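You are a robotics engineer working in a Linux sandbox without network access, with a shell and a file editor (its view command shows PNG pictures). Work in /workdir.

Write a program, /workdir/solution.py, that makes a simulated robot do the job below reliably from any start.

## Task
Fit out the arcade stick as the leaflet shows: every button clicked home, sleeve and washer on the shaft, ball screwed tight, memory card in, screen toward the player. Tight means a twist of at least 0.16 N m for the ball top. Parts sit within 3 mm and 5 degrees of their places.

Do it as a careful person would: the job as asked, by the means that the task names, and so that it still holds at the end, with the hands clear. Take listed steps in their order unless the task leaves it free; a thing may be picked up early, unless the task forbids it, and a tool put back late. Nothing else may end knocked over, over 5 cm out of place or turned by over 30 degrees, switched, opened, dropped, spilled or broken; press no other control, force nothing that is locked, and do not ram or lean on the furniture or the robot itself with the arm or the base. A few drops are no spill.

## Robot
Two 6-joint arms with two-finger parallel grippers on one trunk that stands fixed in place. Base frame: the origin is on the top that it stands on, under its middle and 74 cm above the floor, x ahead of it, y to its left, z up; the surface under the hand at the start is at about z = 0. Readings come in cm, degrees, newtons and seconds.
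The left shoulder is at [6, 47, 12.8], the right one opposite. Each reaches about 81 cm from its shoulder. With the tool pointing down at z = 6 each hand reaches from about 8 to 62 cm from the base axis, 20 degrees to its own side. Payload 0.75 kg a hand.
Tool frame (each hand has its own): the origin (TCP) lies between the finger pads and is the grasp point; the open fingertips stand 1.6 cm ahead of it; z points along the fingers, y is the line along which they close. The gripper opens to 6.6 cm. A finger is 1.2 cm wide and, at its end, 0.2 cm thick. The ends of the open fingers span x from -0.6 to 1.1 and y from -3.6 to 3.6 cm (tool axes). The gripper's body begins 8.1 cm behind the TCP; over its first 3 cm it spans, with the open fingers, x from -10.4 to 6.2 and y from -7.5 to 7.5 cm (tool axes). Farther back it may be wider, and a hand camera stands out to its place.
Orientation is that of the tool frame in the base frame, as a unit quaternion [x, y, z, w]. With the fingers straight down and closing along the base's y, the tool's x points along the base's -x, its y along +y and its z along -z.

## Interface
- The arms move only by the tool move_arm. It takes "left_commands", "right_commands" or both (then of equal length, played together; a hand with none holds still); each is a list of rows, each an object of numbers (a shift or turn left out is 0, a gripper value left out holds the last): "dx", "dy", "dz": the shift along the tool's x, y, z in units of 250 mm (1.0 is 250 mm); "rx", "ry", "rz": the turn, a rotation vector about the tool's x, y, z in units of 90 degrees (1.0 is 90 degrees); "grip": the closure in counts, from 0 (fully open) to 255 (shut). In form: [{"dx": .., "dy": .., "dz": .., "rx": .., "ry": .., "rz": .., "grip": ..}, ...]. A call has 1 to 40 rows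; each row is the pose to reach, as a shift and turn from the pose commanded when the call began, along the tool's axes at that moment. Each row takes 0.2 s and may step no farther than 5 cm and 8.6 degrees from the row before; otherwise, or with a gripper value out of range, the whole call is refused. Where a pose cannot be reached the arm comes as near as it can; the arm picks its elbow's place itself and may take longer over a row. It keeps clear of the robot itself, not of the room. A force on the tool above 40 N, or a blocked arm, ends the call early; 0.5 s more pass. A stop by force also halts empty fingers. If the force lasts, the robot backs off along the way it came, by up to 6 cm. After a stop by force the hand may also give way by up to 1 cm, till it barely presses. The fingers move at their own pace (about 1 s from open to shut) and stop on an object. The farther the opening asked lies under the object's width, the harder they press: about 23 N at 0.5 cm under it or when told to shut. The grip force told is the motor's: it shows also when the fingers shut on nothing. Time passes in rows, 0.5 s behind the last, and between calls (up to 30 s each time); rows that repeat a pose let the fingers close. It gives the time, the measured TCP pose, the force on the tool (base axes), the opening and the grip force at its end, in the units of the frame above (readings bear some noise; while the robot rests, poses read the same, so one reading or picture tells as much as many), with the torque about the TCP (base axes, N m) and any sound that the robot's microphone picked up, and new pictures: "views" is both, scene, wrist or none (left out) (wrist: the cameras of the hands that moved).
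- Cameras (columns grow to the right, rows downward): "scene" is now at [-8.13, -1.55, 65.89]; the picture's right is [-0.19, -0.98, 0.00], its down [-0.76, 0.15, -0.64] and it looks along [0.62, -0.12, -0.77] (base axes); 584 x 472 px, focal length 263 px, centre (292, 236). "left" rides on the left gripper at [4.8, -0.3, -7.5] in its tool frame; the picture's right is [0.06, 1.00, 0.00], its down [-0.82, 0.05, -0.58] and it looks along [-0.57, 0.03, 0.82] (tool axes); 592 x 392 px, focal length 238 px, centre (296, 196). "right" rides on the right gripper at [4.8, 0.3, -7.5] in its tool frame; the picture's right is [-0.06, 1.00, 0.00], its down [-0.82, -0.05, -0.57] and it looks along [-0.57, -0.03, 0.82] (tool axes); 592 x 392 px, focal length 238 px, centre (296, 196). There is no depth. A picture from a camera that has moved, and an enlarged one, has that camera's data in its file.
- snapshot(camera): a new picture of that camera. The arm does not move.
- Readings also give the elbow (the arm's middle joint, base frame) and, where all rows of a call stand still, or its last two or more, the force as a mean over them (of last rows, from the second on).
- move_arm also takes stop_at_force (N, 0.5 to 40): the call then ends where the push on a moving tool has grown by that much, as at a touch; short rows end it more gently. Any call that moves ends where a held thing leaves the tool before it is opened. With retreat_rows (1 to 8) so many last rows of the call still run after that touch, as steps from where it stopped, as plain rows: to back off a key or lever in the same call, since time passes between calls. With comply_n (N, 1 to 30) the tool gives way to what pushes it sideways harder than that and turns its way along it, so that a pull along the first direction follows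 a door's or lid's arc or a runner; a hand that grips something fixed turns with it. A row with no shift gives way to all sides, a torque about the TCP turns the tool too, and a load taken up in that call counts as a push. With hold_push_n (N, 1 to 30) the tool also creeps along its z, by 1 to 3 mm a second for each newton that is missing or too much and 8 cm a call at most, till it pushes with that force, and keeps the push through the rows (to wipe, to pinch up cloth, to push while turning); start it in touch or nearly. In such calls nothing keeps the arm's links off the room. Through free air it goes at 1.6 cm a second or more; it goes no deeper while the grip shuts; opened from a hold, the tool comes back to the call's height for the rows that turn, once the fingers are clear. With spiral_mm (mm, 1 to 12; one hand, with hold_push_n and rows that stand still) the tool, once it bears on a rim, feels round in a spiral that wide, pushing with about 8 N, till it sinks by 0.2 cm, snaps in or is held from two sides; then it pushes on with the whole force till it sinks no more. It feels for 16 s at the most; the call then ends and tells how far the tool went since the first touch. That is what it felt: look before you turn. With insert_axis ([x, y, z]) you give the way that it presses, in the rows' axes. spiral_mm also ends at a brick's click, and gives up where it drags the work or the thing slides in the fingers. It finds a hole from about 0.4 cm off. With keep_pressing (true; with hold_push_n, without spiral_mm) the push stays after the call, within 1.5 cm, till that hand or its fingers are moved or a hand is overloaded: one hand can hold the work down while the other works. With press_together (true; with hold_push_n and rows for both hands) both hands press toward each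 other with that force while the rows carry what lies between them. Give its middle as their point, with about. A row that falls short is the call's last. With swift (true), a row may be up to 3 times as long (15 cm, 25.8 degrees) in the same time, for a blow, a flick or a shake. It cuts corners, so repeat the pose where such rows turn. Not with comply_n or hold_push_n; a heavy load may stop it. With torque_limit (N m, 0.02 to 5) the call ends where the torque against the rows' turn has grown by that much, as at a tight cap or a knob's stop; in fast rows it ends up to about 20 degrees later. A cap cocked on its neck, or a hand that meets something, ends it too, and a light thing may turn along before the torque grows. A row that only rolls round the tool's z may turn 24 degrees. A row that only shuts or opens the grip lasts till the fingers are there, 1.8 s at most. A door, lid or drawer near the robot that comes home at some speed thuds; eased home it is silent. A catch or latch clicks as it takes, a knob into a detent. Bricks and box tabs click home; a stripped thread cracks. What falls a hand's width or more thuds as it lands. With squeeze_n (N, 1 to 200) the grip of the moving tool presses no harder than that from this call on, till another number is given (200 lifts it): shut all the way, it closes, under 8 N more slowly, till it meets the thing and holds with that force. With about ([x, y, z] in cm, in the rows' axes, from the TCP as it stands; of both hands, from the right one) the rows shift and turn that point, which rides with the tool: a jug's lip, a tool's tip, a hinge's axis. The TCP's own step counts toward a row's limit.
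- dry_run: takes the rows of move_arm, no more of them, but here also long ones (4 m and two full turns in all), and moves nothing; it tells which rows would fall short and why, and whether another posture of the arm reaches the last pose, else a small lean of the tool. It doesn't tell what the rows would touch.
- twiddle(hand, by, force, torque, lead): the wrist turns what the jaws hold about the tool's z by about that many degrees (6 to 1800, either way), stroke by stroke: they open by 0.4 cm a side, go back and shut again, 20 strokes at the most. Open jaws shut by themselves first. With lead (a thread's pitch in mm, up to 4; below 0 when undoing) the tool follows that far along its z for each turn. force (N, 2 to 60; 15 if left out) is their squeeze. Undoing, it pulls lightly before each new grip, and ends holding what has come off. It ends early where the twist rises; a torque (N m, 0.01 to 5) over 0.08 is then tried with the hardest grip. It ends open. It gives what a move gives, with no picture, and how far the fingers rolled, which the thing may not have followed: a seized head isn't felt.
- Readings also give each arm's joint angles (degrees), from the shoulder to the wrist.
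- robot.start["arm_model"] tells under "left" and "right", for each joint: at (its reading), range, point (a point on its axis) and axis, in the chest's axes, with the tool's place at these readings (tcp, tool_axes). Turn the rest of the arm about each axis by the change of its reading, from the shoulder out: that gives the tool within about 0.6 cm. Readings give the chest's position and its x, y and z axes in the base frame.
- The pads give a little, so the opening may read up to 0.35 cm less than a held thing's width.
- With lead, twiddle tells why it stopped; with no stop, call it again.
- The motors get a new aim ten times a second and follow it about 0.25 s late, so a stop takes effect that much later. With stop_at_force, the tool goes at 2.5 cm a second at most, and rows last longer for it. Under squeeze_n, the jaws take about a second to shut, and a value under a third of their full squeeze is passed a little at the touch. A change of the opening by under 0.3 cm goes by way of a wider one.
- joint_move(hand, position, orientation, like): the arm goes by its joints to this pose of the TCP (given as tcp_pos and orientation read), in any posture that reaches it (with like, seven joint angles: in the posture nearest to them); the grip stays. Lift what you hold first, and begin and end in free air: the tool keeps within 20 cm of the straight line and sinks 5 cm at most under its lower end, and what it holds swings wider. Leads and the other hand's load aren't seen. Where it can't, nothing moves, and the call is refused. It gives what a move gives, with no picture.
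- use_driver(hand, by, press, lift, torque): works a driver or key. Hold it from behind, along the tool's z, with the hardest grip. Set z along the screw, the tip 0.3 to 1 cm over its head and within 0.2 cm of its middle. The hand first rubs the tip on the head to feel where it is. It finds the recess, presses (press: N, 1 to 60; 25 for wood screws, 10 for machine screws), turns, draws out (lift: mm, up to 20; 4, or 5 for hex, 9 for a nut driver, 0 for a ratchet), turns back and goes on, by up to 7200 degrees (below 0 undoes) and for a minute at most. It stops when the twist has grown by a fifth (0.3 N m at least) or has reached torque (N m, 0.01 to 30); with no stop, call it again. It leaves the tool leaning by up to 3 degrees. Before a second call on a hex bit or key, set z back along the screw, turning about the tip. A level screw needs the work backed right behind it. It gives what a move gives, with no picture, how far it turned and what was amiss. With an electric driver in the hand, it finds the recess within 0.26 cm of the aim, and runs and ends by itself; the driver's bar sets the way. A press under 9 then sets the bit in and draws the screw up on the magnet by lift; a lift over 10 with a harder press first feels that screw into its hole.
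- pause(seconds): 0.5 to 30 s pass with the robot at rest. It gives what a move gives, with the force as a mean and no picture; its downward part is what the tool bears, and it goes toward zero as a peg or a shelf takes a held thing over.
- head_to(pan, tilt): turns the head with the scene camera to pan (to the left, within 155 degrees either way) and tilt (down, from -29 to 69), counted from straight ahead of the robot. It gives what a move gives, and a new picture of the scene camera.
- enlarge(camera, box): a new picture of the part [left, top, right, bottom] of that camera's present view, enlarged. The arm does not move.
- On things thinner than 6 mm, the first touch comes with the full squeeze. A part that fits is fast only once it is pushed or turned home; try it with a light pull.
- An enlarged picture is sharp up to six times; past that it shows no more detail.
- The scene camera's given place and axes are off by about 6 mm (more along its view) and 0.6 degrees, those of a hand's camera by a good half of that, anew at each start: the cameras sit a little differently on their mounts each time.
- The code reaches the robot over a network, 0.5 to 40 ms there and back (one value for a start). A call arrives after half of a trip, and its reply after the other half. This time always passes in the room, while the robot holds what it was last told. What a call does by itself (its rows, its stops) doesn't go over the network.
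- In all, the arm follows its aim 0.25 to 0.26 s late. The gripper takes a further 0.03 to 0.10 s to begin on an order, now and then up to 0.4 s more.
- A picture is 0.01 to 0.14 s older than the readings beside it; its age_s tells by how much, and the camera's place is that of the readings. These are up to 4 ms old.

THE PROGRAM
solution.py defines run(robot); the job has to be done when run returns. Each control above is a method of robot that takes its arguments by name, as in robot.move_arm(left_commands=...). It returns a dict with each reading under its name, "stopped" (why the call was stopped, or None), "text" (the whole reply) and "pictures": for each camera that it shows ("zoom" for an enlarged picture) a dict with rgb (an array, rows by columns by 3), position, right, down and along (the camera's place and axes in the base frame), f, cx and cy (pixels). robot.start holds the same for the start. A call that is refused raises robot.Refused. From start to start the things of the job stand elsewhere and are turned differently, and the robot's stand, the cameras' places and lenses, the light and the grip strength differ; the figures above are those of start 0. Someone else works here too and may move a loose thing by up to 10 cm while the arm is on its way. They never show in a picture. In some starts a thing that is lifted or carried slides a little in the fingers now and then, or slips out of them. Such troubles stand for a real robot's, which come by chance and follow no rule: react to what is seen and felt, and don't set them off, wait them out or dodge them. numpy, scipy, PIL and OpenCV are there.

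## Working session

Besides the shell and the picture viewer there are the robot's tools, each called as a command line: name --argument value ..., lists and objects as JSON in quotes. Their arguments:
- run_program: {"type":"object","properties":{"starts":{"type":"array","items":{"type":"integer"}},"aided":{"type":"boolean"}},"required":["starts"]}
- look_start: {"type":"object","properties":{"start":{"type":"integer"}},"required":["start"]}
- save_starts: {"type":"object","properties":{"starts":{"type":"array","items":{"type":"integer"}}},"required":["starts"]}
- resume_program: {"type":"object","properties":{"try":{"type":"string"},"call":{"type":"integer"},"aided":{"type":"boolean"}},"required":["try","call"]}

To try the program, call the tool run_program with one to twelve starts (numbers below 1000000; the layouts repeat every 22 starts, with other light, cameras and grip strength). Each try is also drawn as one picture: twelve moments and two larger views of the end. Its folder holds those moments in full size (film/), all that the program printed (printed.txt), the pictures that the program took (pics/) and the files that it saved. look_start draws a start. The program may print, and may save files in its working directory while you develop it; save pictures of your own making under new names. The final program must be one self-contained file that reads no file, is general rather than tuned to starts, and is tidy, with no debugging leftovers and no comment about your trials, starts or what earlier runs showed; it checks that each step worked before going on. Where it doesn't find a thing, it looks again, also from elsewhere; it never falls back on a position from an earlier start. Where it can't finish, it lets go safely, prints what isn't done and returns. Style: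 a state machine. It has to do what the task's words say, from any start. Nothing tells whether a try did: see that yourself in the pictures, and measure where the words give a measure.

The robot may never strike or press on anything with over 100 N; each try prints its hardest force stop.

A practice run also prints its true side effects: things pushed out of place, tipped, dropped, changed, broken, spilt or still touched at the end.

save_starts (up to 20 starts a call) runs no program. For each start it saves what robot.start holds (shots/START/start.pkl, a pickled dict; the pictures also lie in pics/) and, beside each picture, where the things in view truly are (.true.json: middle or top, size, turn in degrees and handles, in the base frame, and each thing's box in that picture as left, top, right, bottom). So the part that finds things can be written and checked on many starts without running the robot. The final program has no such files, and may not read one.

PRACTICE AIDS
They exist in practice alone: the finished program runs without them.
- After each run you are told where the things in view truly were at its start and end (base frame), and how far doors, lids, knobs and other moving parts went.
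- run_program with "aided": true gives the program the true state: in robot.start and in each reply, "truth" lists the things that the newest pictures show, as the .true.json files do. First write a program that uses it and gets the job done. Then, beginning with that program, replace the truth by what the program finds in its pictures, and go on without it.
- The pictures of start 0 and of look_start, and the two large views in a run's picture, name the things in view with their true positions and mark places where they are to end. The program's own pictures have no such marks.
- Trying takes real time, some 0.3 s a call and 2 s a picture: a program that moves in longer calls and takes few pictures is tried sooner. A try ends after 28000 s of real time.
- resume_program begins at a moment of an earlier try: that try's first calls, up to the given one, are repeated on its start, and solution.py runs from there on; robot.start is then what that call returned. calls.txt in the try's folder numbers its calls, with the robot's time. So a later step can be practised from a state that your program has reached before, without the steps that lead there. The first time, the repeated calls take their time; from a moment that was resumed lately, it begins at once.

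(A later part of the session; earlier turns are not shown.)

View /tmp/m1.png

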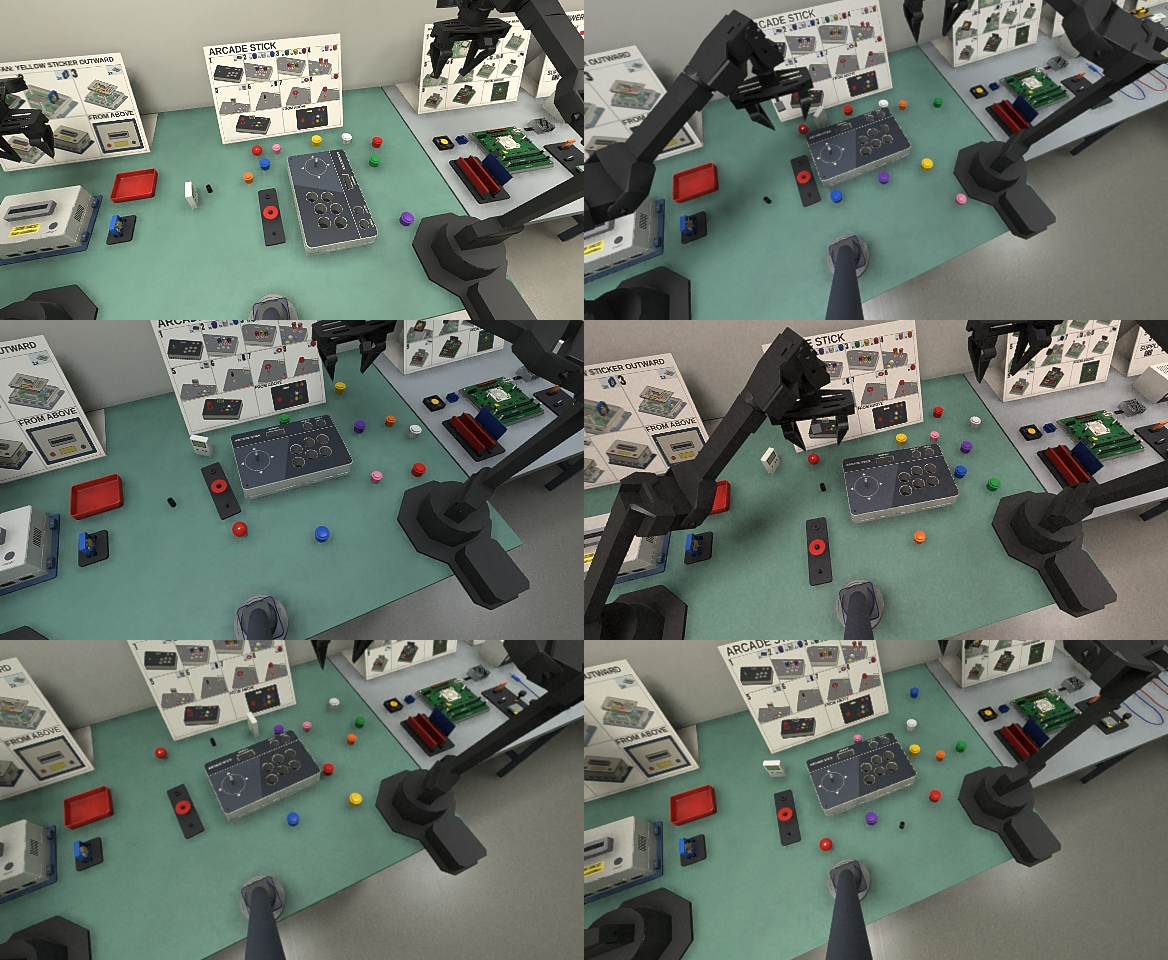

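View /tmp/m2.png

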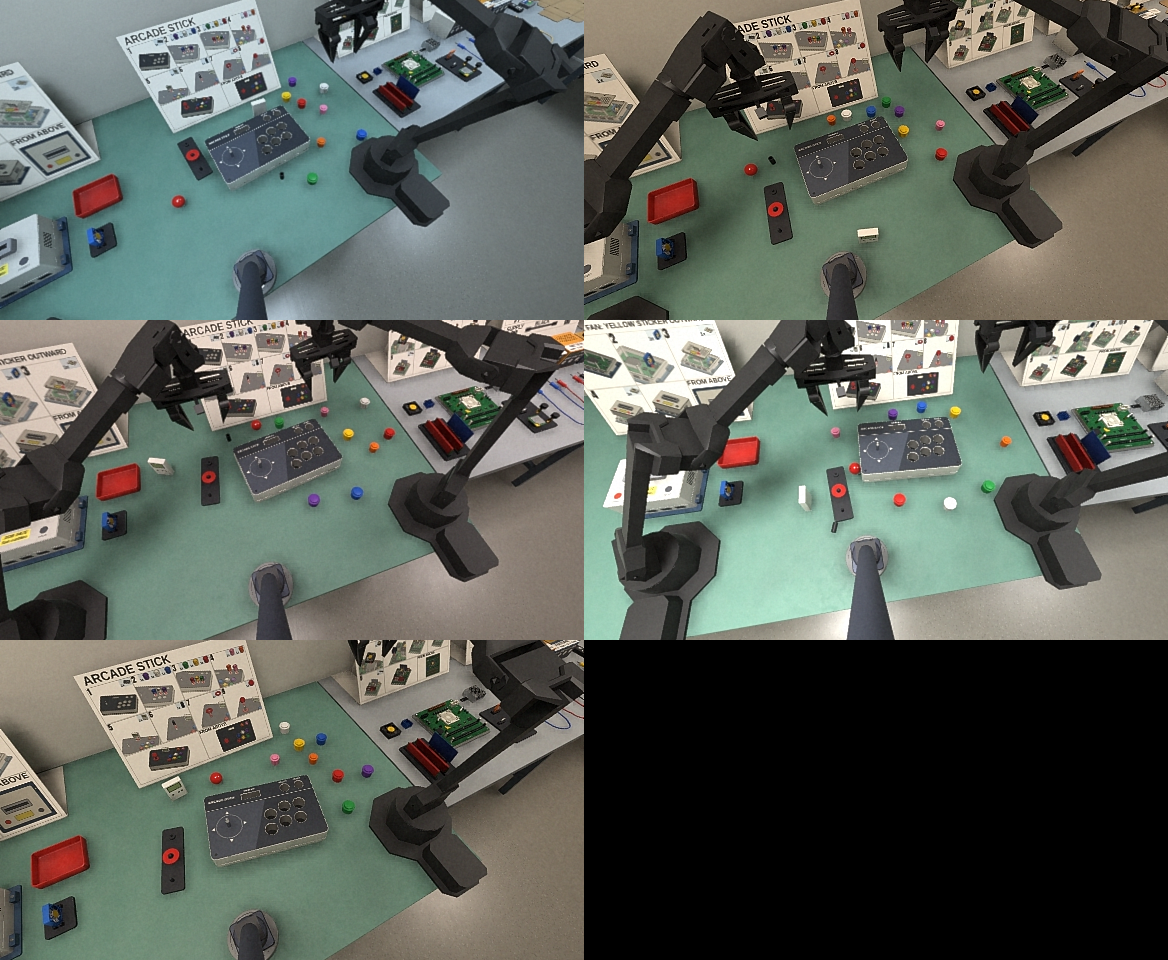

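```bash
cd /workdir; python3 -c "
import json
for x in json.load(open('shots/9/pics/000_scene.true.json'))['things']:
    if 'button' not in x['name']: print(x)
"; cat > solution.py <<'EOF'
import pickle, json, time, os
import numpy as np
from scipy.spatial.transform import Rotation as Rot
def proj(p, X):
    d=np.array(X)-np.array(p['position'])
    return np.array([p['cx']+p['f']*(d@p['right'])/(d@p['along']), p['cy']+p['f']*(d@p['down'])/(d@p['along'])])
def run(robot):
    s = robot.start
    print(os.getcwd(), os.path.exists('/workdir/solution.py'))
    r = robot.joint_move(hand='left', position=[35,40,28], orientation=[0,1,0,0])
    print(r['text'])
    r = robot.joint_move(hand='right', position=[25,-62,30], orientation=[0,1,0,0])
    r = robot.head_to(pan=-12, tilt=55)
    p=r['pictures']['scene']
    c=proj(p,[61,-14,13])
    robot.enlarge(camera='scene', box=[int(c[0]-85),int(c[1]-65),int(c[0]+85),int(c[1]+65)])
    c=proj(p,[22,3,0])
    robot.enlarge(camera='scene', box=[int(c[0]-60),int(c[1]-50),int(c[0]+60),int(c[1]+50)])
EOF
```

```text
{'name': 'arcade stick case', 'centre': [29.1, -15.8, 4.5], 'size': [28.0, 17.6, 8.9], 'yaw': -93.0, 'tilt': 0, 'foot_top_z': [0.0, 8.9], 'box': [274, 177, 378, 242]}
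{'name': 'shaft sleeve', 'centre': [9.1, 7.5, 0.7], 'size': [1.4, 1.4, 2.6], 'yaw': 73.0, 'tilt': 90, 'foot_top_z': [-0.3, 1.6], 'box': [247, 282, 254, 293]}
{'name': 'dust washer', 'centre': [18.9, 5.4, 1.9], 'size': [3.8, 3.8, 0.2], 'yaw': -85.0, 'tilt': 0, 'foot_top_z': [1.8, 2.0], 'box': [248, 244, 262, 257]}
{'name': 'memory card', 'centre': [17.2, 14.2, 3.3], 'size': [4.7, 1.6, 6.6], 'yaw': 179.0, 'tilt': 0, 'foot_top_z': [0.0, 6.6], 'box': [215, 246, 227, 271]}
{'name': 'ball top', 'centre': [25.3, 0.1, 1.7], 'size': [3.5, 3.5, 3.3], 'yaw': -17.0, 'tilt': 125, 'foot_top_z': [-1.3, 4.6], 'box': [265, 222, 277, 234]}
{'name': 'peg holder', 'centre': [18.9, 5.4, 1.2], 'size': [5.2, 16.4, 2.4], 'yaw': -85.0, 'tilt': 0, 'foot_top_z': [0.0, 2.4], 'box': [242, 226, 270, 282]}
{'name': 'leaflet', 'centre': [59.8, -16.0, 13.3], 'size': [42.0, 19.3, 26.5], 'yaw': -89.0, 'tilt': 0, 'foot_top_z': [0.0, 26.5], 'box': [237, 46, 378, 170]}
{'name': 'new fan', 'centre': [23.3, 35.5, 2.8], 'size': [1.2, 4.0, 4.0], 'yaw': -90.0, 'tilt': 0, 'foot_top_z': [0.8, 4.8], 'box': [136, 241, 149, 259]}
```

run_program --starts '[9,3,22,31]'

```text
start 9: the program ran to its end; ended at 5 s after 5 calls; force stops 0; side effects: none; picture: runs/003_start9/film.png
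truly, at the start (base frame, cm): arcade stick case middle [29.1, -15.8, 4.5], turned -93.0 degrees; shaft sleeve middle [9.1, 7.5, 0.7], turned 73.0 degrees; dust washer middle [18.9, 5.4, 1.9], turned -85.0 degrees; memory card middle [17.2, 14.2, 3.3], turned 179.0 degrees; large red button middle [13.7, -10.7, 1.5], turned 45.0 degrees; large yellow button middle [41.4, -34.8, 1.5], turned -36.0 degrees; large green button middle [13.8, -35.9, 1.5], turned -69.0 degrees; large blue button middle [45.2, -24.5, 1.5], turned -9.0 degrees; large white button middle [10.5, -23.8, 1.5], turned -60.0 degrees; large purple button middle [43.6, -14.4, 1.5], turned -148.0 degrees; small orange button middle [27.6, -46.8, 1.5], turned 7.0 degrees; small pink button middle [39.1, 4.7, 1.5], turned 2.0 degrees; ball top middle [25.3, 0.1, 1.7], turned -17.0 degrees; peg holder middle [18.9, 5.4, 1.2], turned -85.0 degrees; leaflet middle [59.8, -16.0, 13.3], turned -89.0 degrees; new fan middle [23.3, 35.5, 2.8], turned -90.0 degrees
truly, at the end (base frame, cm): arcade stick case middle [29.1, -15.8, 4.5], turned -93.0 degrees; shaft sleeve middle [9.1, 7.5, 0.7], turned 73.0 degrees; dust washer middle [18.9, 5.4, 1.9], turned -85.0 degrees; memory card middle [17.2, 14.2, 3.3], turned 179.0 degrees; large red button middle [13.7, -10.7, 1.5], turned 45.0 degrees; large yellow button middle [41.4, -34.8, 1.5], turned -36.0 degrees; large green button middle [13.8, -35.9, 1.5], turned -69.0 degrees; large blue button middle [45.2, -24.5, 1.5], turned -9.0 degrees; large white button middle [10.5, -23.8, 1.5], turned -60.0 degrees; large purple button middle [43.6, -14.4, 1.5], turned -148.0 degrees; small orange button middle [27.6, -46.8, 1.5], turned 7.0 degrees; small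 pink button middle [39.1, 4.7, 1.5], turned 2.0 degrees; ball top middle [25.3, 0.1, 1.7], turned -17.0 degrees; video card middle [20.0, -69.8, 3.7], turned 0.0 degrees; red scrap tray middle [36.3, 34.0, 1.3], turned -90.0 degrees; memory module middle [20.0, -62.6, 2.4], turned 0.0 degrees
/workdir/runs/003_start9 True
clock: 2.1
left_tcp_pos: [35.33, 39.79, 27.24]
left_orientation: [0.0, 1.0, 0.005, -0.015]
left_force: [2.7, -1.5, 1.6]
left_ft_torque: [0.01, 0.08, 0.03]
left_grip_width: 6.59
left_grasp_force: 0.0
left_joint angles: [13.9, -9.2, 0.0, 91.9, -0.1, 99.1, 13.8]
left_elbow: [6.99, 46.7, 43.41]
right_tcp_pos: [28.15, -30.97, 31.56]
right_orientation: [0.002, 1.0, -0.004, -0.004]
right_force: [0.3, 0.2, 0.4]
right_ft_torque: [0.02, -0.05, 0.0]
right_grip_width: 6.59
right_grasp_force: 0.1
right_joint angles: [35.9, -13.7, 0.0, 87.9, 0.0, 106.4, 36.1]
right_elbow: [4.91, -47.81, 43.39]
chest position: [0.01, -0.0, 12.81]
chest axes: [[1.0, 0.0001, 0.0], [-0.0001, 1.0, 0.0], [0.0, 0.0, 1.0]]
head pan, tilt: [-8.4, 63.0]

start 3: the program ran to its end; ended at 6 s after 5 calls; force stops 0; side effects: none; picture: runs/003_start3/film.png
truly, at the start (base frame, cm): arcade stick case middle [27.4, -16.9, 4.5], turned -93.0 degrees; shaft sleeve middle [31.9, 3.3, 1.3], turned -131.0 degrees; dust washer middle [15.2, 7.1, 1.9], turned -93.0 degrees; memory card middle [43.2, 16.2, 3.3], turned -34.0 degrees; large red button middle [50.7, -38.3, 1.5], turned 165.0 degrees; large yellow button middle [42.5, -22.8, 1.5], turned 5.0 degrees; large green button middle [20.3, -42.3, 1.5], turned 80.0 degrees; large blue button middle [26.5, -35.3, 1.5], turned 112.0 degrees; large white button middle [43.2, -47.9, 1.5], turned 18.0 degrees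; large purple button middle [34.4, -40.8, 1.5], turned 163.0 degrees; small orange button middle [11.2, -17.5, 1.5], turned 4.0 degrees; small pink button middle [40.9, -33.1, 1.5], turned -64.0 degrees; ball top middle [42.2, 4.4, 1.6], turned 15.0 degrees; peg holder middle [15.2, 7.1, 1.2], turned -93.0 degrees; leaflet middle [57.5, -11.2, 13.3], turned -87.0 degrees; red scrap tray middle [36.3, 34.0, 1.3], turned -90.0 degrees
truly, at the end (base frame, cm): arcade stick case middle [27.4, -16.9, 4.5], turned -93.0 degrees; shaft sleeve middle [31.9, 3.3, 1.3], turned -131.0 degrees; dust washer middle [15.2, 7.1, 1.9], turned -93.0 degrees; memory card middle [43.2, 16.2, 3.3], turned -34.0 degrees; large red button middle [50.7, -38.3, 1.5], turned 165.0 degrees; large yellow button middle [42.5, -22.8, 1.5], turned 5.0 degrees; large green button middle [20.3, -42.3, 1.5], turned 80.0 degrees; large blue button middle [26.5, -35.3, 1.5], turned 112.0 degrees; large white button middle [43.2, -47.9, 1.5], turned 18.0 degrees; large purple button middle [34.4, -40.8, 1.5], turned 163.0 degrees; small orange button middle [11.2, -17.5, 1.5], turned 4.0 degrees; small pink button middle [40.9, -33.1, 1.5], turned -64.0 degrees; ball top middle [42.2, 4.4, 1.6], turned 15.0 degrees; red scrap tray middle [36.3, 34.0, 1.3], turned -90.0 degrees; video card middle [20.0, -69.8, 3.7], turned 0.0 degrees; memory module middle [20.0, -62.5, 2.4], turned 0.0 degrees
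/workdir/runs/003_start3 True
clock: 2.3
left_tcp_pos: [35.34, 39.9, 27.15]
left_orientation: [-0.001, 1.0, 0.004, -0.015]
left_force: [3.6, -1.0, 1.8]
left_ft_torque: [0.05, 0.09, -0.01]
left_grip_width: 6.61
left_grasp_force: 0.0
left_joint angles: [13.7, -9.2, 0.0, 92.1, -0.1, 99.0, 13.8]
left_elbow: [7.0, 46.7, 43.41]
right_tcp_pos: [25.93, -32.85, 35.48]
right_orientation: [-0.002, 1.0, -0.003, -0.003]
right_force: [-0.3, 0.8, 1.3]
right_ft_torque: [0.03, 0.03, 0.06]
right_grip_width: 6.61
right_grasp_force: 0.1
right_joint angles: [35.4, -16.5, 0.0, 82.5, 0.0, 114.5, 35.2]
right_elbow: [3.69, -48.59, 43.31]
chest position: [-0.0, 0.01, 12.79]
chest axes: [[1.0, 0.0001, 0.0], [-0.0001, 1.0, 0.0], [0.0, 0.0, 1.0]]
head pan, tilt: [-14.9, 56.6]

start 22: the program ran to its end; ended at 4 s after 5 calls; force stops 0; side effects: none; picture: runs/003_start22/film.png
truly, at the start (base frame, cm): arcade stick case middle [26.4, -18.9, 4.5], turned 179.0 degrees; dust washer middle [25.0, -3.0, 1.9], turned -89.0 degrees; memory card middle [33.3, 17.3, 3.3], turned 4.0 degrees; large red button middle [43.9, -41.3, 1.5], turned -6.0 degrees; large yellow button middle [48.3, -21.7, 1.5], turned 59.0 degrees; large green button middle [36.5, -37.3, 1.5], turned -29.0 degrees; large blue button middle [41.8, -3.7, 1.5], turned 20.0 degrees; large white button middle [47.4, -31.8, 1.5], turned -69.0 degrees; large purple button middle [16.5, -38.0, 1.5], turned -53.0 degrees; small orange button middle [37.5, 1.7, 1.5], turned 71.0 degrees; small pink button middle [47.1, -8.2, 1.5], turned -80.0 degrees; ball top middle [47.7, -1.9, 1.6], turned 18.0 degrees; red scrap tray middle [41.3, 34.0, 1.3], turned -90.0 degrees; new fan middle [28.3, 35.5, 2.8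], turned -90.0 degrees; fan holder middle [28.3, 35.5, 0.9], turned -90.0 degrees; leaflet middle [64.1, 53.0, 13.3], turned -90.0 degrees
truly, at the end (base frame, cm): arcade stick case middle [26.4, -18.9, 4.5], turned 179.0 degrees; shaft sleeve middle [36.0, 13.1, 1.3], turned -81.0 degrees; dust washer middle [25.0, -3.0, 1.9], turned -89.0 degrees; memory card middle [33.3, 17.3, 3.3], turned 4.0 degrees; large red button middle [43.9, -41.3, 1.5], turned -6.0 degrees; large yellow button middle [48.3, -21.7, 1.5], turned 59.0 degrees; large green button middle [36.5, -37.3, 1.5], turned -29.0 degrees; large blue button middle [41.8, -3.7, 1.5], turned 20.0 degrees; large white button middle [47.4, -31.8, 1.5], turned -69.0 degrees; large purple button middle [16.5, -38.0, 1.5], turned -53.0 degrees; small orange button middle [37.5, 1.7, 1.5], turned 71.0 degrees; small pink button middle [47.1, -8.2, 1.5], turned -80.0 degrees; ball top middle [47.7, -1.9, 1.6], turned 18.0 degrees; new fan middle [28.3, 35.5, 2.8], turned -90.0 degrees; memory module middle [25.0, -62.5, 2.4], turned 0.0 degrees; video card middle [25.0, -69.8, 3.7], turned 0.0 degrees
/workdir/runs/003_start22 True
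clock: 1.0
left_tcp_pos: [35.34, 40.15, 26.71]
left_orientation: [-0.001, 1.0, 0.004, -0.016]
left_force: [0.5, 0.5, -1.7]
left_ft_torque: [0.01, -0.11, 0.0]
left_grip_width: 6.59
left_grasp_force: 0.0
left_joint angles: [13.2, -9.4, 0.0, 93.1, -0.1, 98.2, 13.2]
left_elbow: [6.91, 46.8, 43.41]
right_tcp_pos: [34.35, -46.13, 34.45]
right_orientation: [0.0, 1.0, -0.001, -0.004]
right_force: [-0.1, -0.2, -0.2]
right_ft_torque: [0.01, 0.06, -0.01]
right_grip_width: 6.59
right_grasp_force: 0.0
right_joint angles: [1.9, -10.0, 0.0, 78.4, -0.1, 112.1, 1.8]
right_elbow: [6.62, -46.99, 43.41]
chest position: [0.01, 0.01, 12.8]
chest axes: [[1.0, 0.0, 0.0], [0.0, 1.0, 0.0], [0.0, 0.0, 1.0]]
head pan, tilt: [-3.4, 53.1]

start 31: the program ran to its end; ended at 4 s after 5 calls; force stops 0; side effects: none; picture: runs/003_start31/film.png
truly, at the start (base frame, cm): arcade stick case middle [29.1, -15.8, 4.5], turned -93.0 degrees; shaft sleeve middle [9.1, 7.5, 0.7], turned 73.0 degrees; dust washer middle [18.9, 5.4, 1.9], turned -85.0 degrees; memory card middle [17.2, 14.2, 3.3], turned 179.0 degrees; large red button middle [13.7, -10.7, 1.5], turned 45.0 degrees; large yellow button middle [41.4, -34.8, 1.5], turned -36.0 degrees; large green button middle [13.8, -35.9, 1.5], turned -69.0 degrees; large blue button middle [45.2, -24.4, 1.5], turned -9.0 degrees; large white button middle [10.5, -23.8, 1.5], turned -60.0 degrees; large purple button middle [43.6, -14.4, 1.5], turned -148.0 degrees; small orange button middle [27.6, -46.8, 1.5], turned 7.0 degrees; small pink button middle [39.1, 4.7, 1.5], turned 2.0 degrees; ball top middle [25.3, 0.1, 1.7], turned -17.0 degrees; leaflet middle [59.1, 53.0, 13.3], turned -90.0 degrees; red scrap tray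 middle [36.3, 34.0, 1.3], turned -90.0 degrees; new fan middle [23.3, 35.5, 2.8], turned -90.0 degrees
truly, at the end (base frame, cm): arcade stick case middle [29.1, -15.8, 4.5], turned -93.0 degrees; shaft sleeve middle [9.1, 7.5, 0.7], turned 73.0 degrees; dust washer middle [18.9, 5.4, 1.9], turned -85.0 degrees; memory card middle [17.2, 14.2, 3.3], turned 179.0 degrees; large red button middle [13.7, -10.7, 1.5], turned 45.0 degrees; large yellow button middle [41.4, -34.8, 1.5], turned -36.0 degrees; large green button middle [13.8, -35.9, 1.5], turned -69.0 degrees; large blue button middle [45.2, -24.4, 1.5], turned -9.0 degrees; large white button middle [10.5, -23.8, 1.5], turned -60.0 degrees; large purple button middle [43.6, -14.4, 1.5], turned -148.0 degrees; small orange button middle [27.6, -46.8, 1.5], turned 7.0 degrees; small pink button middle [39.1, 4.7, 1.5], turned 2.0 degrees; ball top middle [25.3, 0.1, 1.7], turned -17.0 degrees; red scrap tray middle [36.3, 34.0, 1.3], turned -90.0 degrees; video card middle [20.0, -69.8, 3.7], turned 0.0 degrees; memory module middle [20.0, -62.5, 2.4], turned 0.0 degrees
/workdir/runs/003_start31 True
clock: 1.0
left_tcp_pos: [35.31, 40.13, 26.75]
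left_orientation: [0.0, 1.0, 0.005, -0.017]
left_force: [0.1, 0.3, -1.4]
left_ft_torque: [0.03, -0.13, -0.02]
left_grip_width: 6.61
left_grasp_force: 0.2
left_joint angles: [13.2, -9.3, 0.0, 92.9, -0.1, 98.5, 13.2]
left_elbow: [7.0, 46.81, 43.39]
right_tcp_pos: [31.12, -28.0, 32.99]
right_orientation: [-0.001, 1.0, -0.003, -0.004]
right_force: [0.6, 0.7, 0.8]
right_ft_torque: [-0.05, 0.07, -0.02]
right_grip_width: 6.61
right_grasp_force: 0.1
right_joint angles: [37.1, -5.0, 0.0, 76.1, 0.0, 109.5, 37.0]
right_elbow: [8.6, -45.0, 43.2]
chest position: [0.01, -0.01, 12.81]
chest axes: [[1.0, 0.0, 0.0], [0.0, 1.0, 0.0], [0.0, 0.0, 1.0]]
head pan, tilt: [-21.6, 64.8]
```

```bash
cd /workdir; ls runs runs/*start9/pics; cat > mont.py <<'EOF'
#!/usr/bin/env python3
"""mont.py out cols scale files... : tile pictures"""
import sys, cv2, numpy as np, os
out, cols, sc = sys.argv[1], int(sys.argv[2]), float(sys.argv[3])
ims=[]
for f in sys.argv[4:]:
    i=cv2.imread(f)
    if sc!=1: i=cv2.resize(i,None,fx=sc,fy=sc,interpolation=cv2.INTER_AREA if sc<1 else cv2.INTER_CUBIC)
    t='/'.join(f.split('/')[-3::2])[:-4]
    cv2.putText(i,t,(3,12),0,0.4,(0,0,0),3);cv2.putText(i,t,(3,12),0,0.4,(0,255,255),1)
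    ims.append(i)
h=max(i.shape[0] for i in ims);w=max(i.shape[1] for i in ims)
rows=-(-len(ims)//cols)
M=np.zeros((rows*h,cols*w,3),np.uint8)
for k,i in enumerate(ims): M[k//cols*h:k//cols*h+i.shape[0],k%cols*w:k%cols*w+i.shape[1]]=i
cv2.imwrite(out,M)
EOF
chmod +x mont.py
```

```text
runs:
002_start0
003_start22
003_start3
003_start31
003_start9

runs/003_start9/pics:
000_left.json
000_left.png
000_right.json
000_right.png
000_scene.json
000_scene.png
003_scene.json
003_scene.png
004_zoom.json
004_zoom.png
005_zoom.json
005_zoom.png
```

```bash
cd /workdir; ./mont.py /tmp/m1.png 2 1 runs/003_start{9,3,22,31}/pics/004_zoom.png runs/003_start{9,31}/pics/005_zoom.png
```

```text
(no output)
```

View /tmp/m1.png

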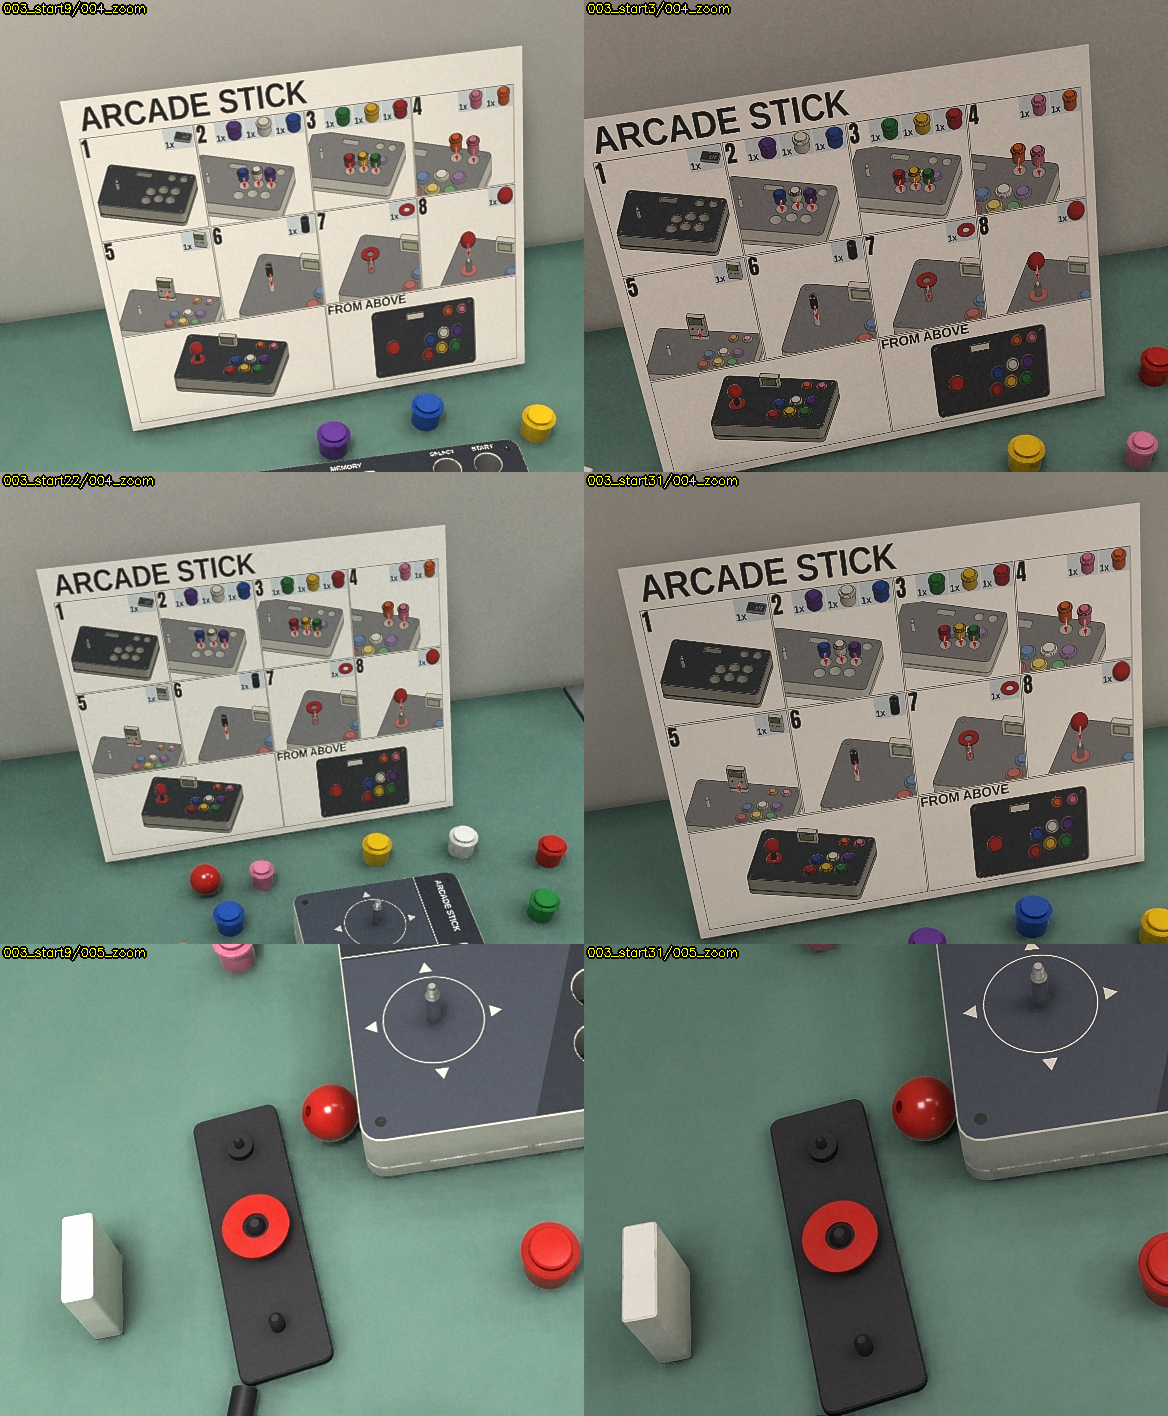

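```bash
mkdir -p /workdir/dev; cd /workdir; cat > dev/lib0.py <<'EOF'
import pickle, json, time, os
import numpy as np
from scipy.spatial.transform import Rotation as Rot
class Log:
    """wraps the robot, keeps every reply"""
    def __init__(s, robot):
        s._r=robot; s.start=robot.start; s.Refused=robot.Refused; s.n=0
        s.f=open('log.pkl','wb'); s._put('start',{},robot.start)
    def _put(s,name,kw,r):
        d={k:v for k,v in r.items() if k!='pictures'}
        d['pictures']={c:{k:v for k,v in p.items() if k!='rgb'} for c,p in (r.get('pictures') or {}).items()}
        pickle.dump((s.n,name,kw,d),s.f); s.f.flush()
    def __getattr__(s,name):
        def call(**kw):
            try:
                r=getattr(s._r,name)(**kw)
            except s.Refused as e:
                s.n+=1; s._put(name,kw,{'refused':str(e)}); raise
            s.n+=1; s._put(name,kw,r); return r
        return call
def load(run):
    out=[]
    with open(run+'/log.pkl','rb') as f:
        while True:
            try: out.append(pickle.load(f))
            except EOFError: return out
def down(yaw,tilt=0):
    return (Rot.from_euler('z',yaw,degrees=True)*Rot.from_euler('y',180-tilt,degrees=True)).as_matrix()
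class Arm:
    def __init__(s,robot,hand):
        s.robot=robot; s.hand=hand; s.take(robot.start); s.cp=s.p.copy(); s.cR=s.R.copy()
    def take(s,r):
        s.r=r; s.p=np.array(r[s.hand+'_tcp_pos']); s.R=Rot.from_quat(r[s.hand+'_orientation']).as_matrix(); s.q=np.array(r[s.hand+'_joint angles']); s.F=np.array(r[s.hand+'_force']); s.w=r[s.hand+'_grip_width']
        return r
    def jump(s,p,R):
        s.cp=np.array(p,float); s.cR=R
        return s.take(s.robot.joint_move(hand=s.hand,position=[float(x) for x in p],orientation=Rot.from_matrix(R).as_quat().tolist()))
    def cmd(s,p=None,R=None,step=3.0,astep=7,grip=None,hold=0,n=None,**kw):
        p=s.cp if p is None else np.array(p,float); R=s.cR if R is None else R
        d=s.cR.T@(p-s.cp); w=Rot.from_matrix(s.cR.T@R).as_rotvec(degrees=True)
        n=n or max(1,int(np.ceil(max(np.linalg.norm(d)/step,np.linalg.norm(w)/astep))))
        rows=[]
        for i in list(range(1,n+1))+[n]*hold:
            t=i/n
            row=dict(zip(('dx','dy','dz','rx','ry','rz'),[float(x) for x in np.r_[d*t/25,w*t/90]]))
            if grip is not None: row['grip']=grip
            rows.append(row)
        r=s.robot.move_arm(**{s.hand+'_commands':rows},**kw)
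        s.cp=p; s.cR=R
        return s.take(r)
    def err(s):
        return np.r_[s.p-s.cp,Rot.from_matrix(s.R@s.cR.T).as_rotvec(degrees=True)].round(2)
    def show(s,t=''):
        print(t,s.r['clock'],'p',s.p,'err',s.err(),'F',s.F,'w',s.w,s.r['stopped'] or '')
EOF
cat > solution.py <<'EOF'
import sys; sys.path.insert(0,'/workdir/dev')
from lib0 import *
np.set_printoptions(suppress=True,linewidth=200)
def run(robot):
    robot=Log(robot)
    L=Arm(robot,'left'); A=Arm(robot,'right')
    L.jump([35,40,28],down(0))
    A.jump([25,-62,30],down(0))
    r = robot.head_to(pan=-20, tilt=55)
    p=r['pictures']['scene']
    c=[t for t in r['truth'] if 'case' in t['name']][0]['centre']
    d=np.array(c)-p['position']; u=p['cx']+p['f']*(d@p['right'])/(d@p['along']); v=p['cy']+p['f']*(d@p['down'])/(d@p['along'])
    robot.enlarge(camera='scene',box=[int(u-73),int(v-59),int(u+73),int(v+59)])
    A.jump([c[0],c[1],22],down(45)); A.show('jump')
    A.take(robot.pause(seconds=3)); A.show('pause')
    A.cmd(views='wrist'); A.show('still')
    for k in range(8):
        A.cmd(A.cp+[0.1,0,0]); A.show('x+')
    for k in range(8):
        A.cmd(A.cp+[-0.1,0,0]); A.show('x-')
    for k in range(8):
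        A.cmd(A.cp+[0,0,0.1]); A.show('z+')
    for k in range(8):
        A.cmd(A.cp+[0,0,-0.1]); A.show('z-')
    for dx,dy,z,yaw,tilt in [(0,0,14,45,0),(0,-5,10,45,0),(0,0,22,0,0),(0,0,22,90,0),(5,5,20,45,-25),(0,0,20,135,0),(0,0,20,-45,0),(0,9,13,45,0),(-8,0,16,45,20)]:
        A.cmd([c[0]+dx,c[1]+dy,z],down(yaw,tilt),views='wrist'); A.show('view')
EOF
```

```text
(no output)
```

run_program --starts '[1]' --aided true

```text
start 1: the program ran to its end; ended at 59 s after 48 calls; force stops 0; side effects: none; picture: runs/004_start1/film.png
truly, at the start (base frame, cm): arcade stick case middle [29.2, -13.5, 4.5], turned -89.0 degrees; shaft sleeve middle [22.8, 15.9, 1.3], turned -179.0 degrees; dust washer middle [25.4, 4.8, 1.9], turned -90.0 degrees; memory card middle [43.6, -5.8, 3.3], turned 135.0 degrees; large red button middle [44.8, -15.6, 1.5], turned -73.0 degrees; large yellow button middle [15.3, -30.3, 1.5], turned 115.0 degrees; large green button middle [35.8, -46.3, 1.5], turned 92.0 degrees; large blue button middle [16.2, -2.1, 1.5], turned -87.0 degrees; large white button middle [42.2, -27.9, 1.5], turned -176.0 degrees; large purple button middle [16.3, -16.6, 1.5], turned 75.0 degrees; small orange button middle [39.5, -34.1, 1.5], turned 125.0 degrees; small pink button middle [2.0, -33.5, 1.5], turned 80.0 degrees; ball top middle [42.8, 0.7, 1.6], turned -175.0 degrees; peg holder middle [25.4, 4.8, 1.2], turned -90.0 degrees; leaflet middle [59.2, -14.0, 13.3], turned -90.0 degrees; new fan middle [23.3, 35.5, 2.8], turned -90.0 degrees
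truly, at the end (base frame, cm): arcade stick case middle [30.4, -17.8, 4.5], turned -89.0 degrees; shaft sleeve middle [22.8, 15.9, 1.3], turned -179.0 degrees; dust washer middle [25.4, 4.8, 1.9], turned -90.0 degrees; memory card middle [43.6, -5.8, 3.3], turned 135.0 degrees; large red button middle [44.8, -15.6, 1.5], turned -73.0 degrees; large yellow button middle [15.3, -30.3, 1.5], turned 115.0 degrees; large green button middle [35.8, -46.3, 1.5], turned 92.0 degrees; large blue button middle [16.2, -2.1, 1.5], turned -87.0 degrees; large white button middle [42.2, -27.9, 1.5], turned -176.0 degrees; large purple button middle [16.3, -16.6, 1.5], turned 75.0 degrees; small orange button middle [39.5, -34.1, 1.5], turned 125.0 degrees; small pink button middle [2.0, -33.5, 1.5], turned 80.0 degrees; ball top middle [42.8, 0.7, 1.6], turned -175.0 degrees; peg holder middle [25.4, 4.8, 1.2], turned -90.0 degrees; red scrap tray middle [36.3, 34.0, 1.3], turned -90.0 degrees; new fan middle [23.3, 35.5, 2.8], turned -90.0 degrees
13] err [ 0.15  0.05 -0.97 -1.07  0.8   0.18] F [2.6 0.4 0.4] w 6.61 
z+ 25.2 p [ 29.34 -13.45  21.13] err [ 0.14  0.05 -1.07 -1.07  0.8   0.18] F [1.5 0.8 0.8] w 6.61 
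z+ 26.0 p [ 29.31 -13.49  21.13] err [ 0.11  0.01 -1.17 -1.12  0.9   0.18] F [ 0.5  0.8 -0.8] w 6.61 
z+ 26.7 p [ 29.27 -13.53  21.16] err [ 0.07 -0.03 -1.24 -1.27  0.96  0.18] F [-0.4 -0.4 -1.1] w 6.61 
z+ 27.4 p [ 29.23 -13.58  21.2 ] err [ 0.03 -0.08 -1.3  -1.42  1.03  0.18] F [-1.4 -1.1 -1.6] w 6.61 
z+ 28.2 p [ 29.21 -13.6   21.28] err [ 0.01 -0.1  -1.32 -1.46  1.13  0.18] F [-1.  -1.3 -2.1] w 6.61 
z+ 28.9 p [ 29.25 -13.53  21.51] err [ 0.05 -0.03 -1.19 -1.37  0.92  0.18] F [-1.  -1.7 -1.9] w 6.61 
z+ 29.7 p [ 29.22 -13.56  21.62] err [ 0.02 -0.06 -1.18 -1.42  1.03  0.18] F [-1.4 -1.8 -2.2] w 6.61 
z- 30.4 p [ 29.21 -13.54  21.67] err [ 0.01 -0.04 -1.03 -1.37  0.92  0.18] F [ 0.3  0.6 -0.7] w 6.61 
z- 31.1 p [ 29.23 -13.53  21.67] err [ 0.03 -0.03 -0.93 -1.37  0.92  0.18] F [-1.  -1.4 -1.7] w 6.61 
z- 31.9 p [ 29.27 -13.45  21.67] err [ 0.07  0.05 -0.83 -1.07  0.8   0.18] F [1.  1.9 1. ] w 6.61 
z- 32.6 p [ 29.3  -13.44  21.57] err [ 0.1   0.06 -0.83 -1.03  0.69  0.18] F [2.2 1.8 2.1] w 6.61 
z- 33.4 p [ 29.32 -13.41  21.55] err [ 0.12  0.09 -0.75 -0.88  0.63  0.18] F [1.2 1.4 2. ] w 6.61 
z- 34.1 p [ 29.32 -13.41  21.54] err [ 0.12  0.09 -0.66 -0.88  0.63  0.18] F [0.5 1.4 1.1] w 6.61 
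z- 34.8 p [ 29.3  -13.43  21.31] err [ 0.1   0.07 -0.79 -1.03  0.69  0.18] F [1.4 1.6 1.6] w 6.61 
z- 35.6 p [ 29.27 -13.41  21.25] err [ 0.07  0.09 -0.75 -0.88  0.63  0.18] F [1.2 0.9 0.3] w 6.61 
view 36.7 p [ 29.29 -13.37  13.98] err [ 0.09  0.13 -0.02 -0.19  0.17  0.18] F [-0.1  0.6  1.1] w 6.61 
view 37.9 p [ 29.25 -18.38   8.89] err [ 0.05  0.12 -1.11 -1.51  1.24  0.07] F [2.8 3.6 0.2] w 6.61 
view 39.8 p [ 29.28 -13.81  21.35] err [ 0.08 -0.31 -0.65 -0.57  0.34  0.46] F [-2.5 -2.9 -1.1] w 6.61 
view 43.2 p [ 29.16 -13.51  21.5 ] err [-0.04 -0.01 -0.5  -0.65  0.49 -0.4 ] F [-1.  -2.4 -1.5] w 6.61 
view 45.1 p [33.1  -9.43 19.74] err [-1.1  -0.93 -0.26  3.35 -1.26  7.8 ] F [-4.1 -5.  -1.5] w 6.61 
view 48.5 p [ 29.   -14.75  18.41] err [-0.2  -1.25 -1.59  2.4  -0.5   7.55] F [1.8 2.9 1.3] w 6.61 
view 54.2 p [ 28.94 -15.04  18.4 ] err [-0.26 -1.54 -1.6   2.61 -0.59  8.02] F [ 0.3  0.6 -0.8] w 6.61 
view 57.6 p [27.91 -6.02 12.7 ] err [-1.29 -1.52 -0.3   3.1  -1.2   7.36] F [-1.6 -1.8 -0.5] w 6.61 
view 59.1 p [ 21.43 -15.55  14.68] err [ 0.23 -2.05 -1.32  2.73 -0.8   7.61] F [1.  2.3 0.3] w 6.61
```

```bash
cd /workdir; head -22 runs/004_start1/printed.txt; python3 -c "
import sys; sys.path.insert(0,'dev')
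from lib0 import *
for n,name,kw,r in load('runs/004_start1'):
    ex=[l for l in r['text'].split('\n') if not l.startswith(('left_','right_','chest','clock','head'))]
    tr=[t['centre'] for t in r.get('truth',[]) if 'case' in t['name']]
    if ex or r['pictures']: print(n,name,ex,list(r['pictures']),tr)
"; ls runs/004_start1/pics | grep png | tr '\n' ' '; ./mont.py /tmp/m1.png 2 1 runs/004_start1/pics/0{07,40,41,43,45,47}_right.png
```

```text
jump 7.7 p [ 29.09 -13.8   21.44] err [-0.11 -0.3  -0.56 -0.88  0.63  0.18] F [-1.6 -3.8 -1.1] w 6.61 
pause 11.2 p [ 29.09 -13.71  21.52] err [-0.11 -0.21 -0.48 -0.77  0.67  0.18] F [-1.6 -3.2 -1.2] w 6.61 
still 11.9 p [ 29.09 -13.7   21.53] err [-0.11 -0.2  -0.47 -0.77  0.67  0.18] F [-1.5 -3.4 -0.7] w 6.61 
x+ 12.7 p [ 29.1  -13.69  21.53] err [-0.2  -0.19 -0.47 -0.73  0.57  0.18] F [-2.6 -2.8 -0.2] w 6.61 
x+ 13.4 p [ 29.15 -13.64  21.48] err [-0.25 -0.14 -0.52 -0.73  0.57  0.18] F [-1.8 -3.3 -1.8] w 6.61 
x+ 14.2 p [ 29.17 -13.61  21.52] err [-0.33 -0.11 -0.48 -0.73  0.57  0.18] F [-2.2 -3.2 -2.4] w 6.61 
x+ 14.9 p [ 29.21 -13.64  21.48] err [-0.39 -0.14 -0.52 -0.73  0.57  0.18] F [-3.1 -2.6 -1.8] w 6.61 
x+ 15.6 p [ 29.34 -13.54  21.5 ] err [-0.36 -0.04 -0.5  -0.58  0.5   0.18] F [-2.7 -2.  -0.9] w 6.61 
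x+ 16.4 p [ 29.57 -13.53  21.48] err [-0.23 -0.03 -0.52 -0.58  0.5   0.18] F [-2.8 -3.1 -1.6] w 6.61 
x+ 17.1 p [ 29.67 -13.5   21.53] err [-0.23  0.   -0.47 -0.58  0.5   0.18] F [-2.6 -3.4 -1.9] w 6.61 
x+ 17.9 p [ 29.76 -13.53  21.53] err [-0.24 -0.03 -0.47 -0.58  0.5   0.18] F [-2.  -2.3 -1.4] w 6.61 
x- 18.6 p [ 29.77 -13.53  21.54] err [-0.13 -0.03 -0.46 -0.58  0.5   0.18] F [-1.5 -2.  -1.6] w 6.61 
x- 19.3 p [ 29.78 -13.52  21.54] err [-0.02 -0.02 -0.46 -0.58  0.5   0.18] F [-1.  -1.1 -0.7] w 6.61 
x- 20.1 p [ 29.78 -13.52  21.54] err [ 0.08 -0.02 -0.46 -0.58  0.5   0.18] F [-0.5 -1.5 -0.5] w 6.61 
x- 20.8 p [ 29.73 -13.49  21.53] err [ 0.13  0.01 -0.47 -0.58  0.5   0.18] F [1.4 0.2 2.3] w 6.61 
x- 21.5 p [ 29.65 -13.45  21.52] err [ 0.15  0.05 -0.48 -0.69  0.46  0.18] F [1.6 1.2 2. ] w 6.61 
x- 22.3 p [ 29.52 -13.47  21.36] err [ 0.12  0.03 -0.64 -0.77  0.67  0.18] F [1.3 1.3 2.1] w 6.61 
x- 23.0 p [ 29.44 -13.46  21.2 ] err [ 0.14  0.04 -0.8  -1.03  0.69  0.18] F [1.6 2.2 2.5] w 6.61 
x- 23.8 p [ 29.4  -13.46  21.16] err [ 0.2   0.04 -0.84 -1.03  0.69  0.18] F [2.9 0.8 0.6] w 6.61 
z+ 24.5 p [ 29.35 -13.45  21.13] err [ 0.15  0.05 -0.97 -1.07  0.8   0.18] F [2.6 0.4 0.4] w 6.61 
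z+ 25.2 p [ 29.34 -13.45  21.13] err [ 0.14  0.05 -1.07 -1.07  0.8   0.18] F [1.5 0.8 0.8] w 6.61 
z+ 26.0 p [ 29.31 -13.49  21.13] err [ 0.11  0.01 -1.17 -1.12  0.9   0.18] F [ 0.5  0.8 -0.8] w 6.61 
0 start [] ['scene', 'right', 'left'] [[29.2, -13.5, 4.5]]
3 head_to [] ['scene'] [[29.2, -13.5, 4.5]]
4 enlarge ['4.00 times; it has an f, cx and cy of its own'] ['zoom'] [[29.2, -13.5, 4.5]]
7 move_arm ["right joints allow a turn about the tool's z of: [160.0, -180.0]"] ['right'] [[29.2, -13.5, 4.5]]
8 move_arm ["right joints allow a turn about the tool's z of: [160.0, -180.0]"] [] [[29.2, -13.5, 4.5]]
9 move_arm ["right joints allow a turn about the tool's z of: [160.0, -180.0]"] [] [[29.2, -13.5, 4.5]]
10 move_arm ["right joints allow a turn about the tool's z of: [160.0, -180.0]"] [] [[29.2, -13.5, 4.5]]
11 move_arm ["right joints allow a turn about the tool's z of: [160.0, -180.0]"] [] [[29.2, -13.5, 4.5]]
12 move_arm ["right joints allow a turn about the tool's z of: [160.0, -180.0]"] [] [[29.2, -13.5, 4.5]]
13 move_arm ["right joints allow a turn about the tool's z of: [160.0, -180.0]"] [] [[29.2, -13.5, 4.5]]
14 move_arm ["right joints allow a turn about the tool's z of: [160.0, -180.0]"] [] [[29.2, -13.5, 4.5]]
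15 move_arm ["right joints allow a turn about the tool's z of: [160.0, -180.0]"] [] [[29.2, -13.5, 4.5]]
16 move_arm ["right joints allow a turn about the tool's z of: [160.0, -180.0]"] [] [[29.2, -13.5, 4.5]]
17 move_arm ["right joints allow a turn about the tool's z of: [160.0, -180.0]"] [] [[29.2, -13.5, 4.5]]
18 move_arm ["right joints allow a turn about the tool's z of: [160.0, -180.0]"] [] [[29.2, -13.5, 4.5]]
19 move_arm ["right joints allow a turn about the tool's z of: [160.0, -180.0]"] [] [[29.2, -13.5, 4.5]]
20 move_arm ["right joints allow a turn about the tool's z of: [160.0, -180.0]"] [] [[29.2, -13.5, 4.5]]
21 move_arm ["right joints allow a turn about the tool's z of: [160.0, -180.0]"] [] [[29.2, -13.5, 4.5]]
22 move_arm ["right joints allow a turn about the tool's z of: [160.0, -180.0]"] [] [[29.2, -13.5, 4.5]]
23 move_arm ["right joints allow a turn about the tool's z of: [160.0, -180.0]"] [] [[29.2, -13.5, 4.5]]
24 move_arm ["right joints allow a turn about the tool's z of: [160.0, -180.0]"] [] [[29.2, -13.5, 4.5]]
25 move_arm ["right joints allow a turn about the tool's z of: [160.0, -180.0]"] [] [[29.2, -13.5, 4.5]]
26 move_arm ["right joints allow a turn about the tool's z of: [160.0, -180.0]"] [] [[29.2, -13.5, 4.5]]
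27 move_arm ["right joints allow a turn about the tool's z of: [160.0, -180.0]"] [] [[29.2, -13.5, 4.5]]
28 move_arm ["right joints allow a turn about the tool's z of: [160.0, -180.0]"] [] [[29.2, -13.5, 4.5]]
29 move_arm ["right joints allow a turn about the tool's z of: [160.0, -180.0]"] [] [[29.2, -13.5, 4.5]]
30 move_arm ["right joints allow a turn about the tool's z of: [160.0, -180.0]"] [] [[29.2, -13.5, 4.5]]
31 move_arm ["right joints allow a turn about the tool's z of: [160.0, -180.0]"] [] [[29.2, -13.5, 4.5]]
32 move_arm ["right joints allow a turn about the tool's z of: [160.0, -180.0]"] [] [[29.2, -13.5, 4.5]]
33 move_arm ["right joints allow a turn about the tool's z of: [160.0, -180.0]"] [] [[29.2, -13.5, 4.5]]
34 move_arm ["right joints allow a turn about the tool's z of: [160.0, -180.0]"] [] [[29.2, -13.5, 4.5]]
35 move_arm ["right joints allow a turn about the tool's z of: [160.0, -180.0]"] [] [[29.2, -13.5, 4.5]]
36 move_arm ["right joints allow a turn about the tool's z of: [160.0, -180.0]"] [] [[29.2, -13.5, 4.5]]
37 move_arm ["right joints allow a turn about the tool's z of: [160.0, -180.0]"] [] [[29.2, -13.5, 4.5]]
38 move_arm ["right joints allow a turn about the tool's z of: [160.0, -180.0]"] [] [[29.2, -13.5, 4.5]]
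39 move_arm ["right joints allow a turn about the tool's z of: [160.0, -180.0]"] [] [[29.2, -13.5, 4.5]]
40 move_arm ["right joints allow a turn about the tool's z of: [160.0, -180.0]"] ['right'] [[29.4, -14.1, 4.5]]
41 move_arm ["right joints allow a turn about the tool's z of: [170.0, -180.0]"] ['right'] [[30.4, -17.8, 4.5]]
42 move_arm ["right joints allow a turn about the tool's z of: [120.0, -230.0]"] ['right'] [[30.4, -17.8, 4.5]]
43 move_arm ["right joints allow a turn about the tool's z of: [210.0, -140.0]"] ['right'] [[30.4, -17.8, 4.5]]
44 move_arm ['right hand out of reach, approached as far as the arm can: row 7 (row 7: joint 5 at its end (1 is at the shoulder); short by 0.5 cm and 2.0 degrees)', "right joints allow a turn about the tool's z of: [170.0, -170.0]"] ['right'] [[30.4, -17.8, 4.5]]
45 move_arm ["right joints allow a turn about the tool's z of: [260.0, -80.0]"] ['right'] [[30.4, -17.8, 4.5]]
46 move_arm ["right joints allow a turn about the tool's z of: [80.0, -260.0]"] ['right'] [[30.4, -17.8, 4.5]]
47 move_arm ["right joints allow a turn about the tool's z of: [160.0, -180.0]"] ['right'] [[30.4, -17.8, 4.5]]
48 move_arm ["right joints allow a turn about the tool's z of: [150.0, -190.0]"] ['right'] [[30.4, -17.8, 4.5]]
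000_left.png 000_right.png 000_scene.png 003_scene.png 004_zoom.png 008_right.png 045_right.png 046_right.png 048_right.png 049_right.png 051_right.png 052_right.png 054_right.png 056_right.png 057_right.png [ WARN:0@0.011] global loadsave.cpp:275 findDecoder imread_('runs/004_start1/pics/007_right.png'): can't open/read file: check file path/integrity
[ WARN:0@0.012] global loadsave.cpp:275 findDecoder imread_('runs/004_start1/pics/040_right.png'): can't open/read file: check file path/integrity
[ WARN:0@0.012] global loadsave.cpp:275 findDecoder imread_('runs/004_start1/pics/041_right.png'): can't open/read file: check file path/integrity
[ WARN:0@0.012] global loadsave.cpp:275 findDecoder imread_('runs/004_start1/pics/043_right.png'): can't open/read file: check file path/integrity
[ WARN:0@0.023] global loadsave.cpp:275 findDecoder imread_('runs/004_start1/pics/047_right.png'): can't open/read file: check file path/integrity
Traceback (most recent call last):
  File "/workdir/./mont.py", line 12, in <module>
    h=max(i.shape[0] for i in ims);w=max(i.shape[1] for i in ims)
  File "/workdir/./mont.py", line 12, in <genexpr>
    h=max(i.shape[0] for i in ims);w=max(i.shape[1] for i in ims)
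          ^^^^^^^
AttributeError: 'NoneType' object has no attribute 'shape'
```

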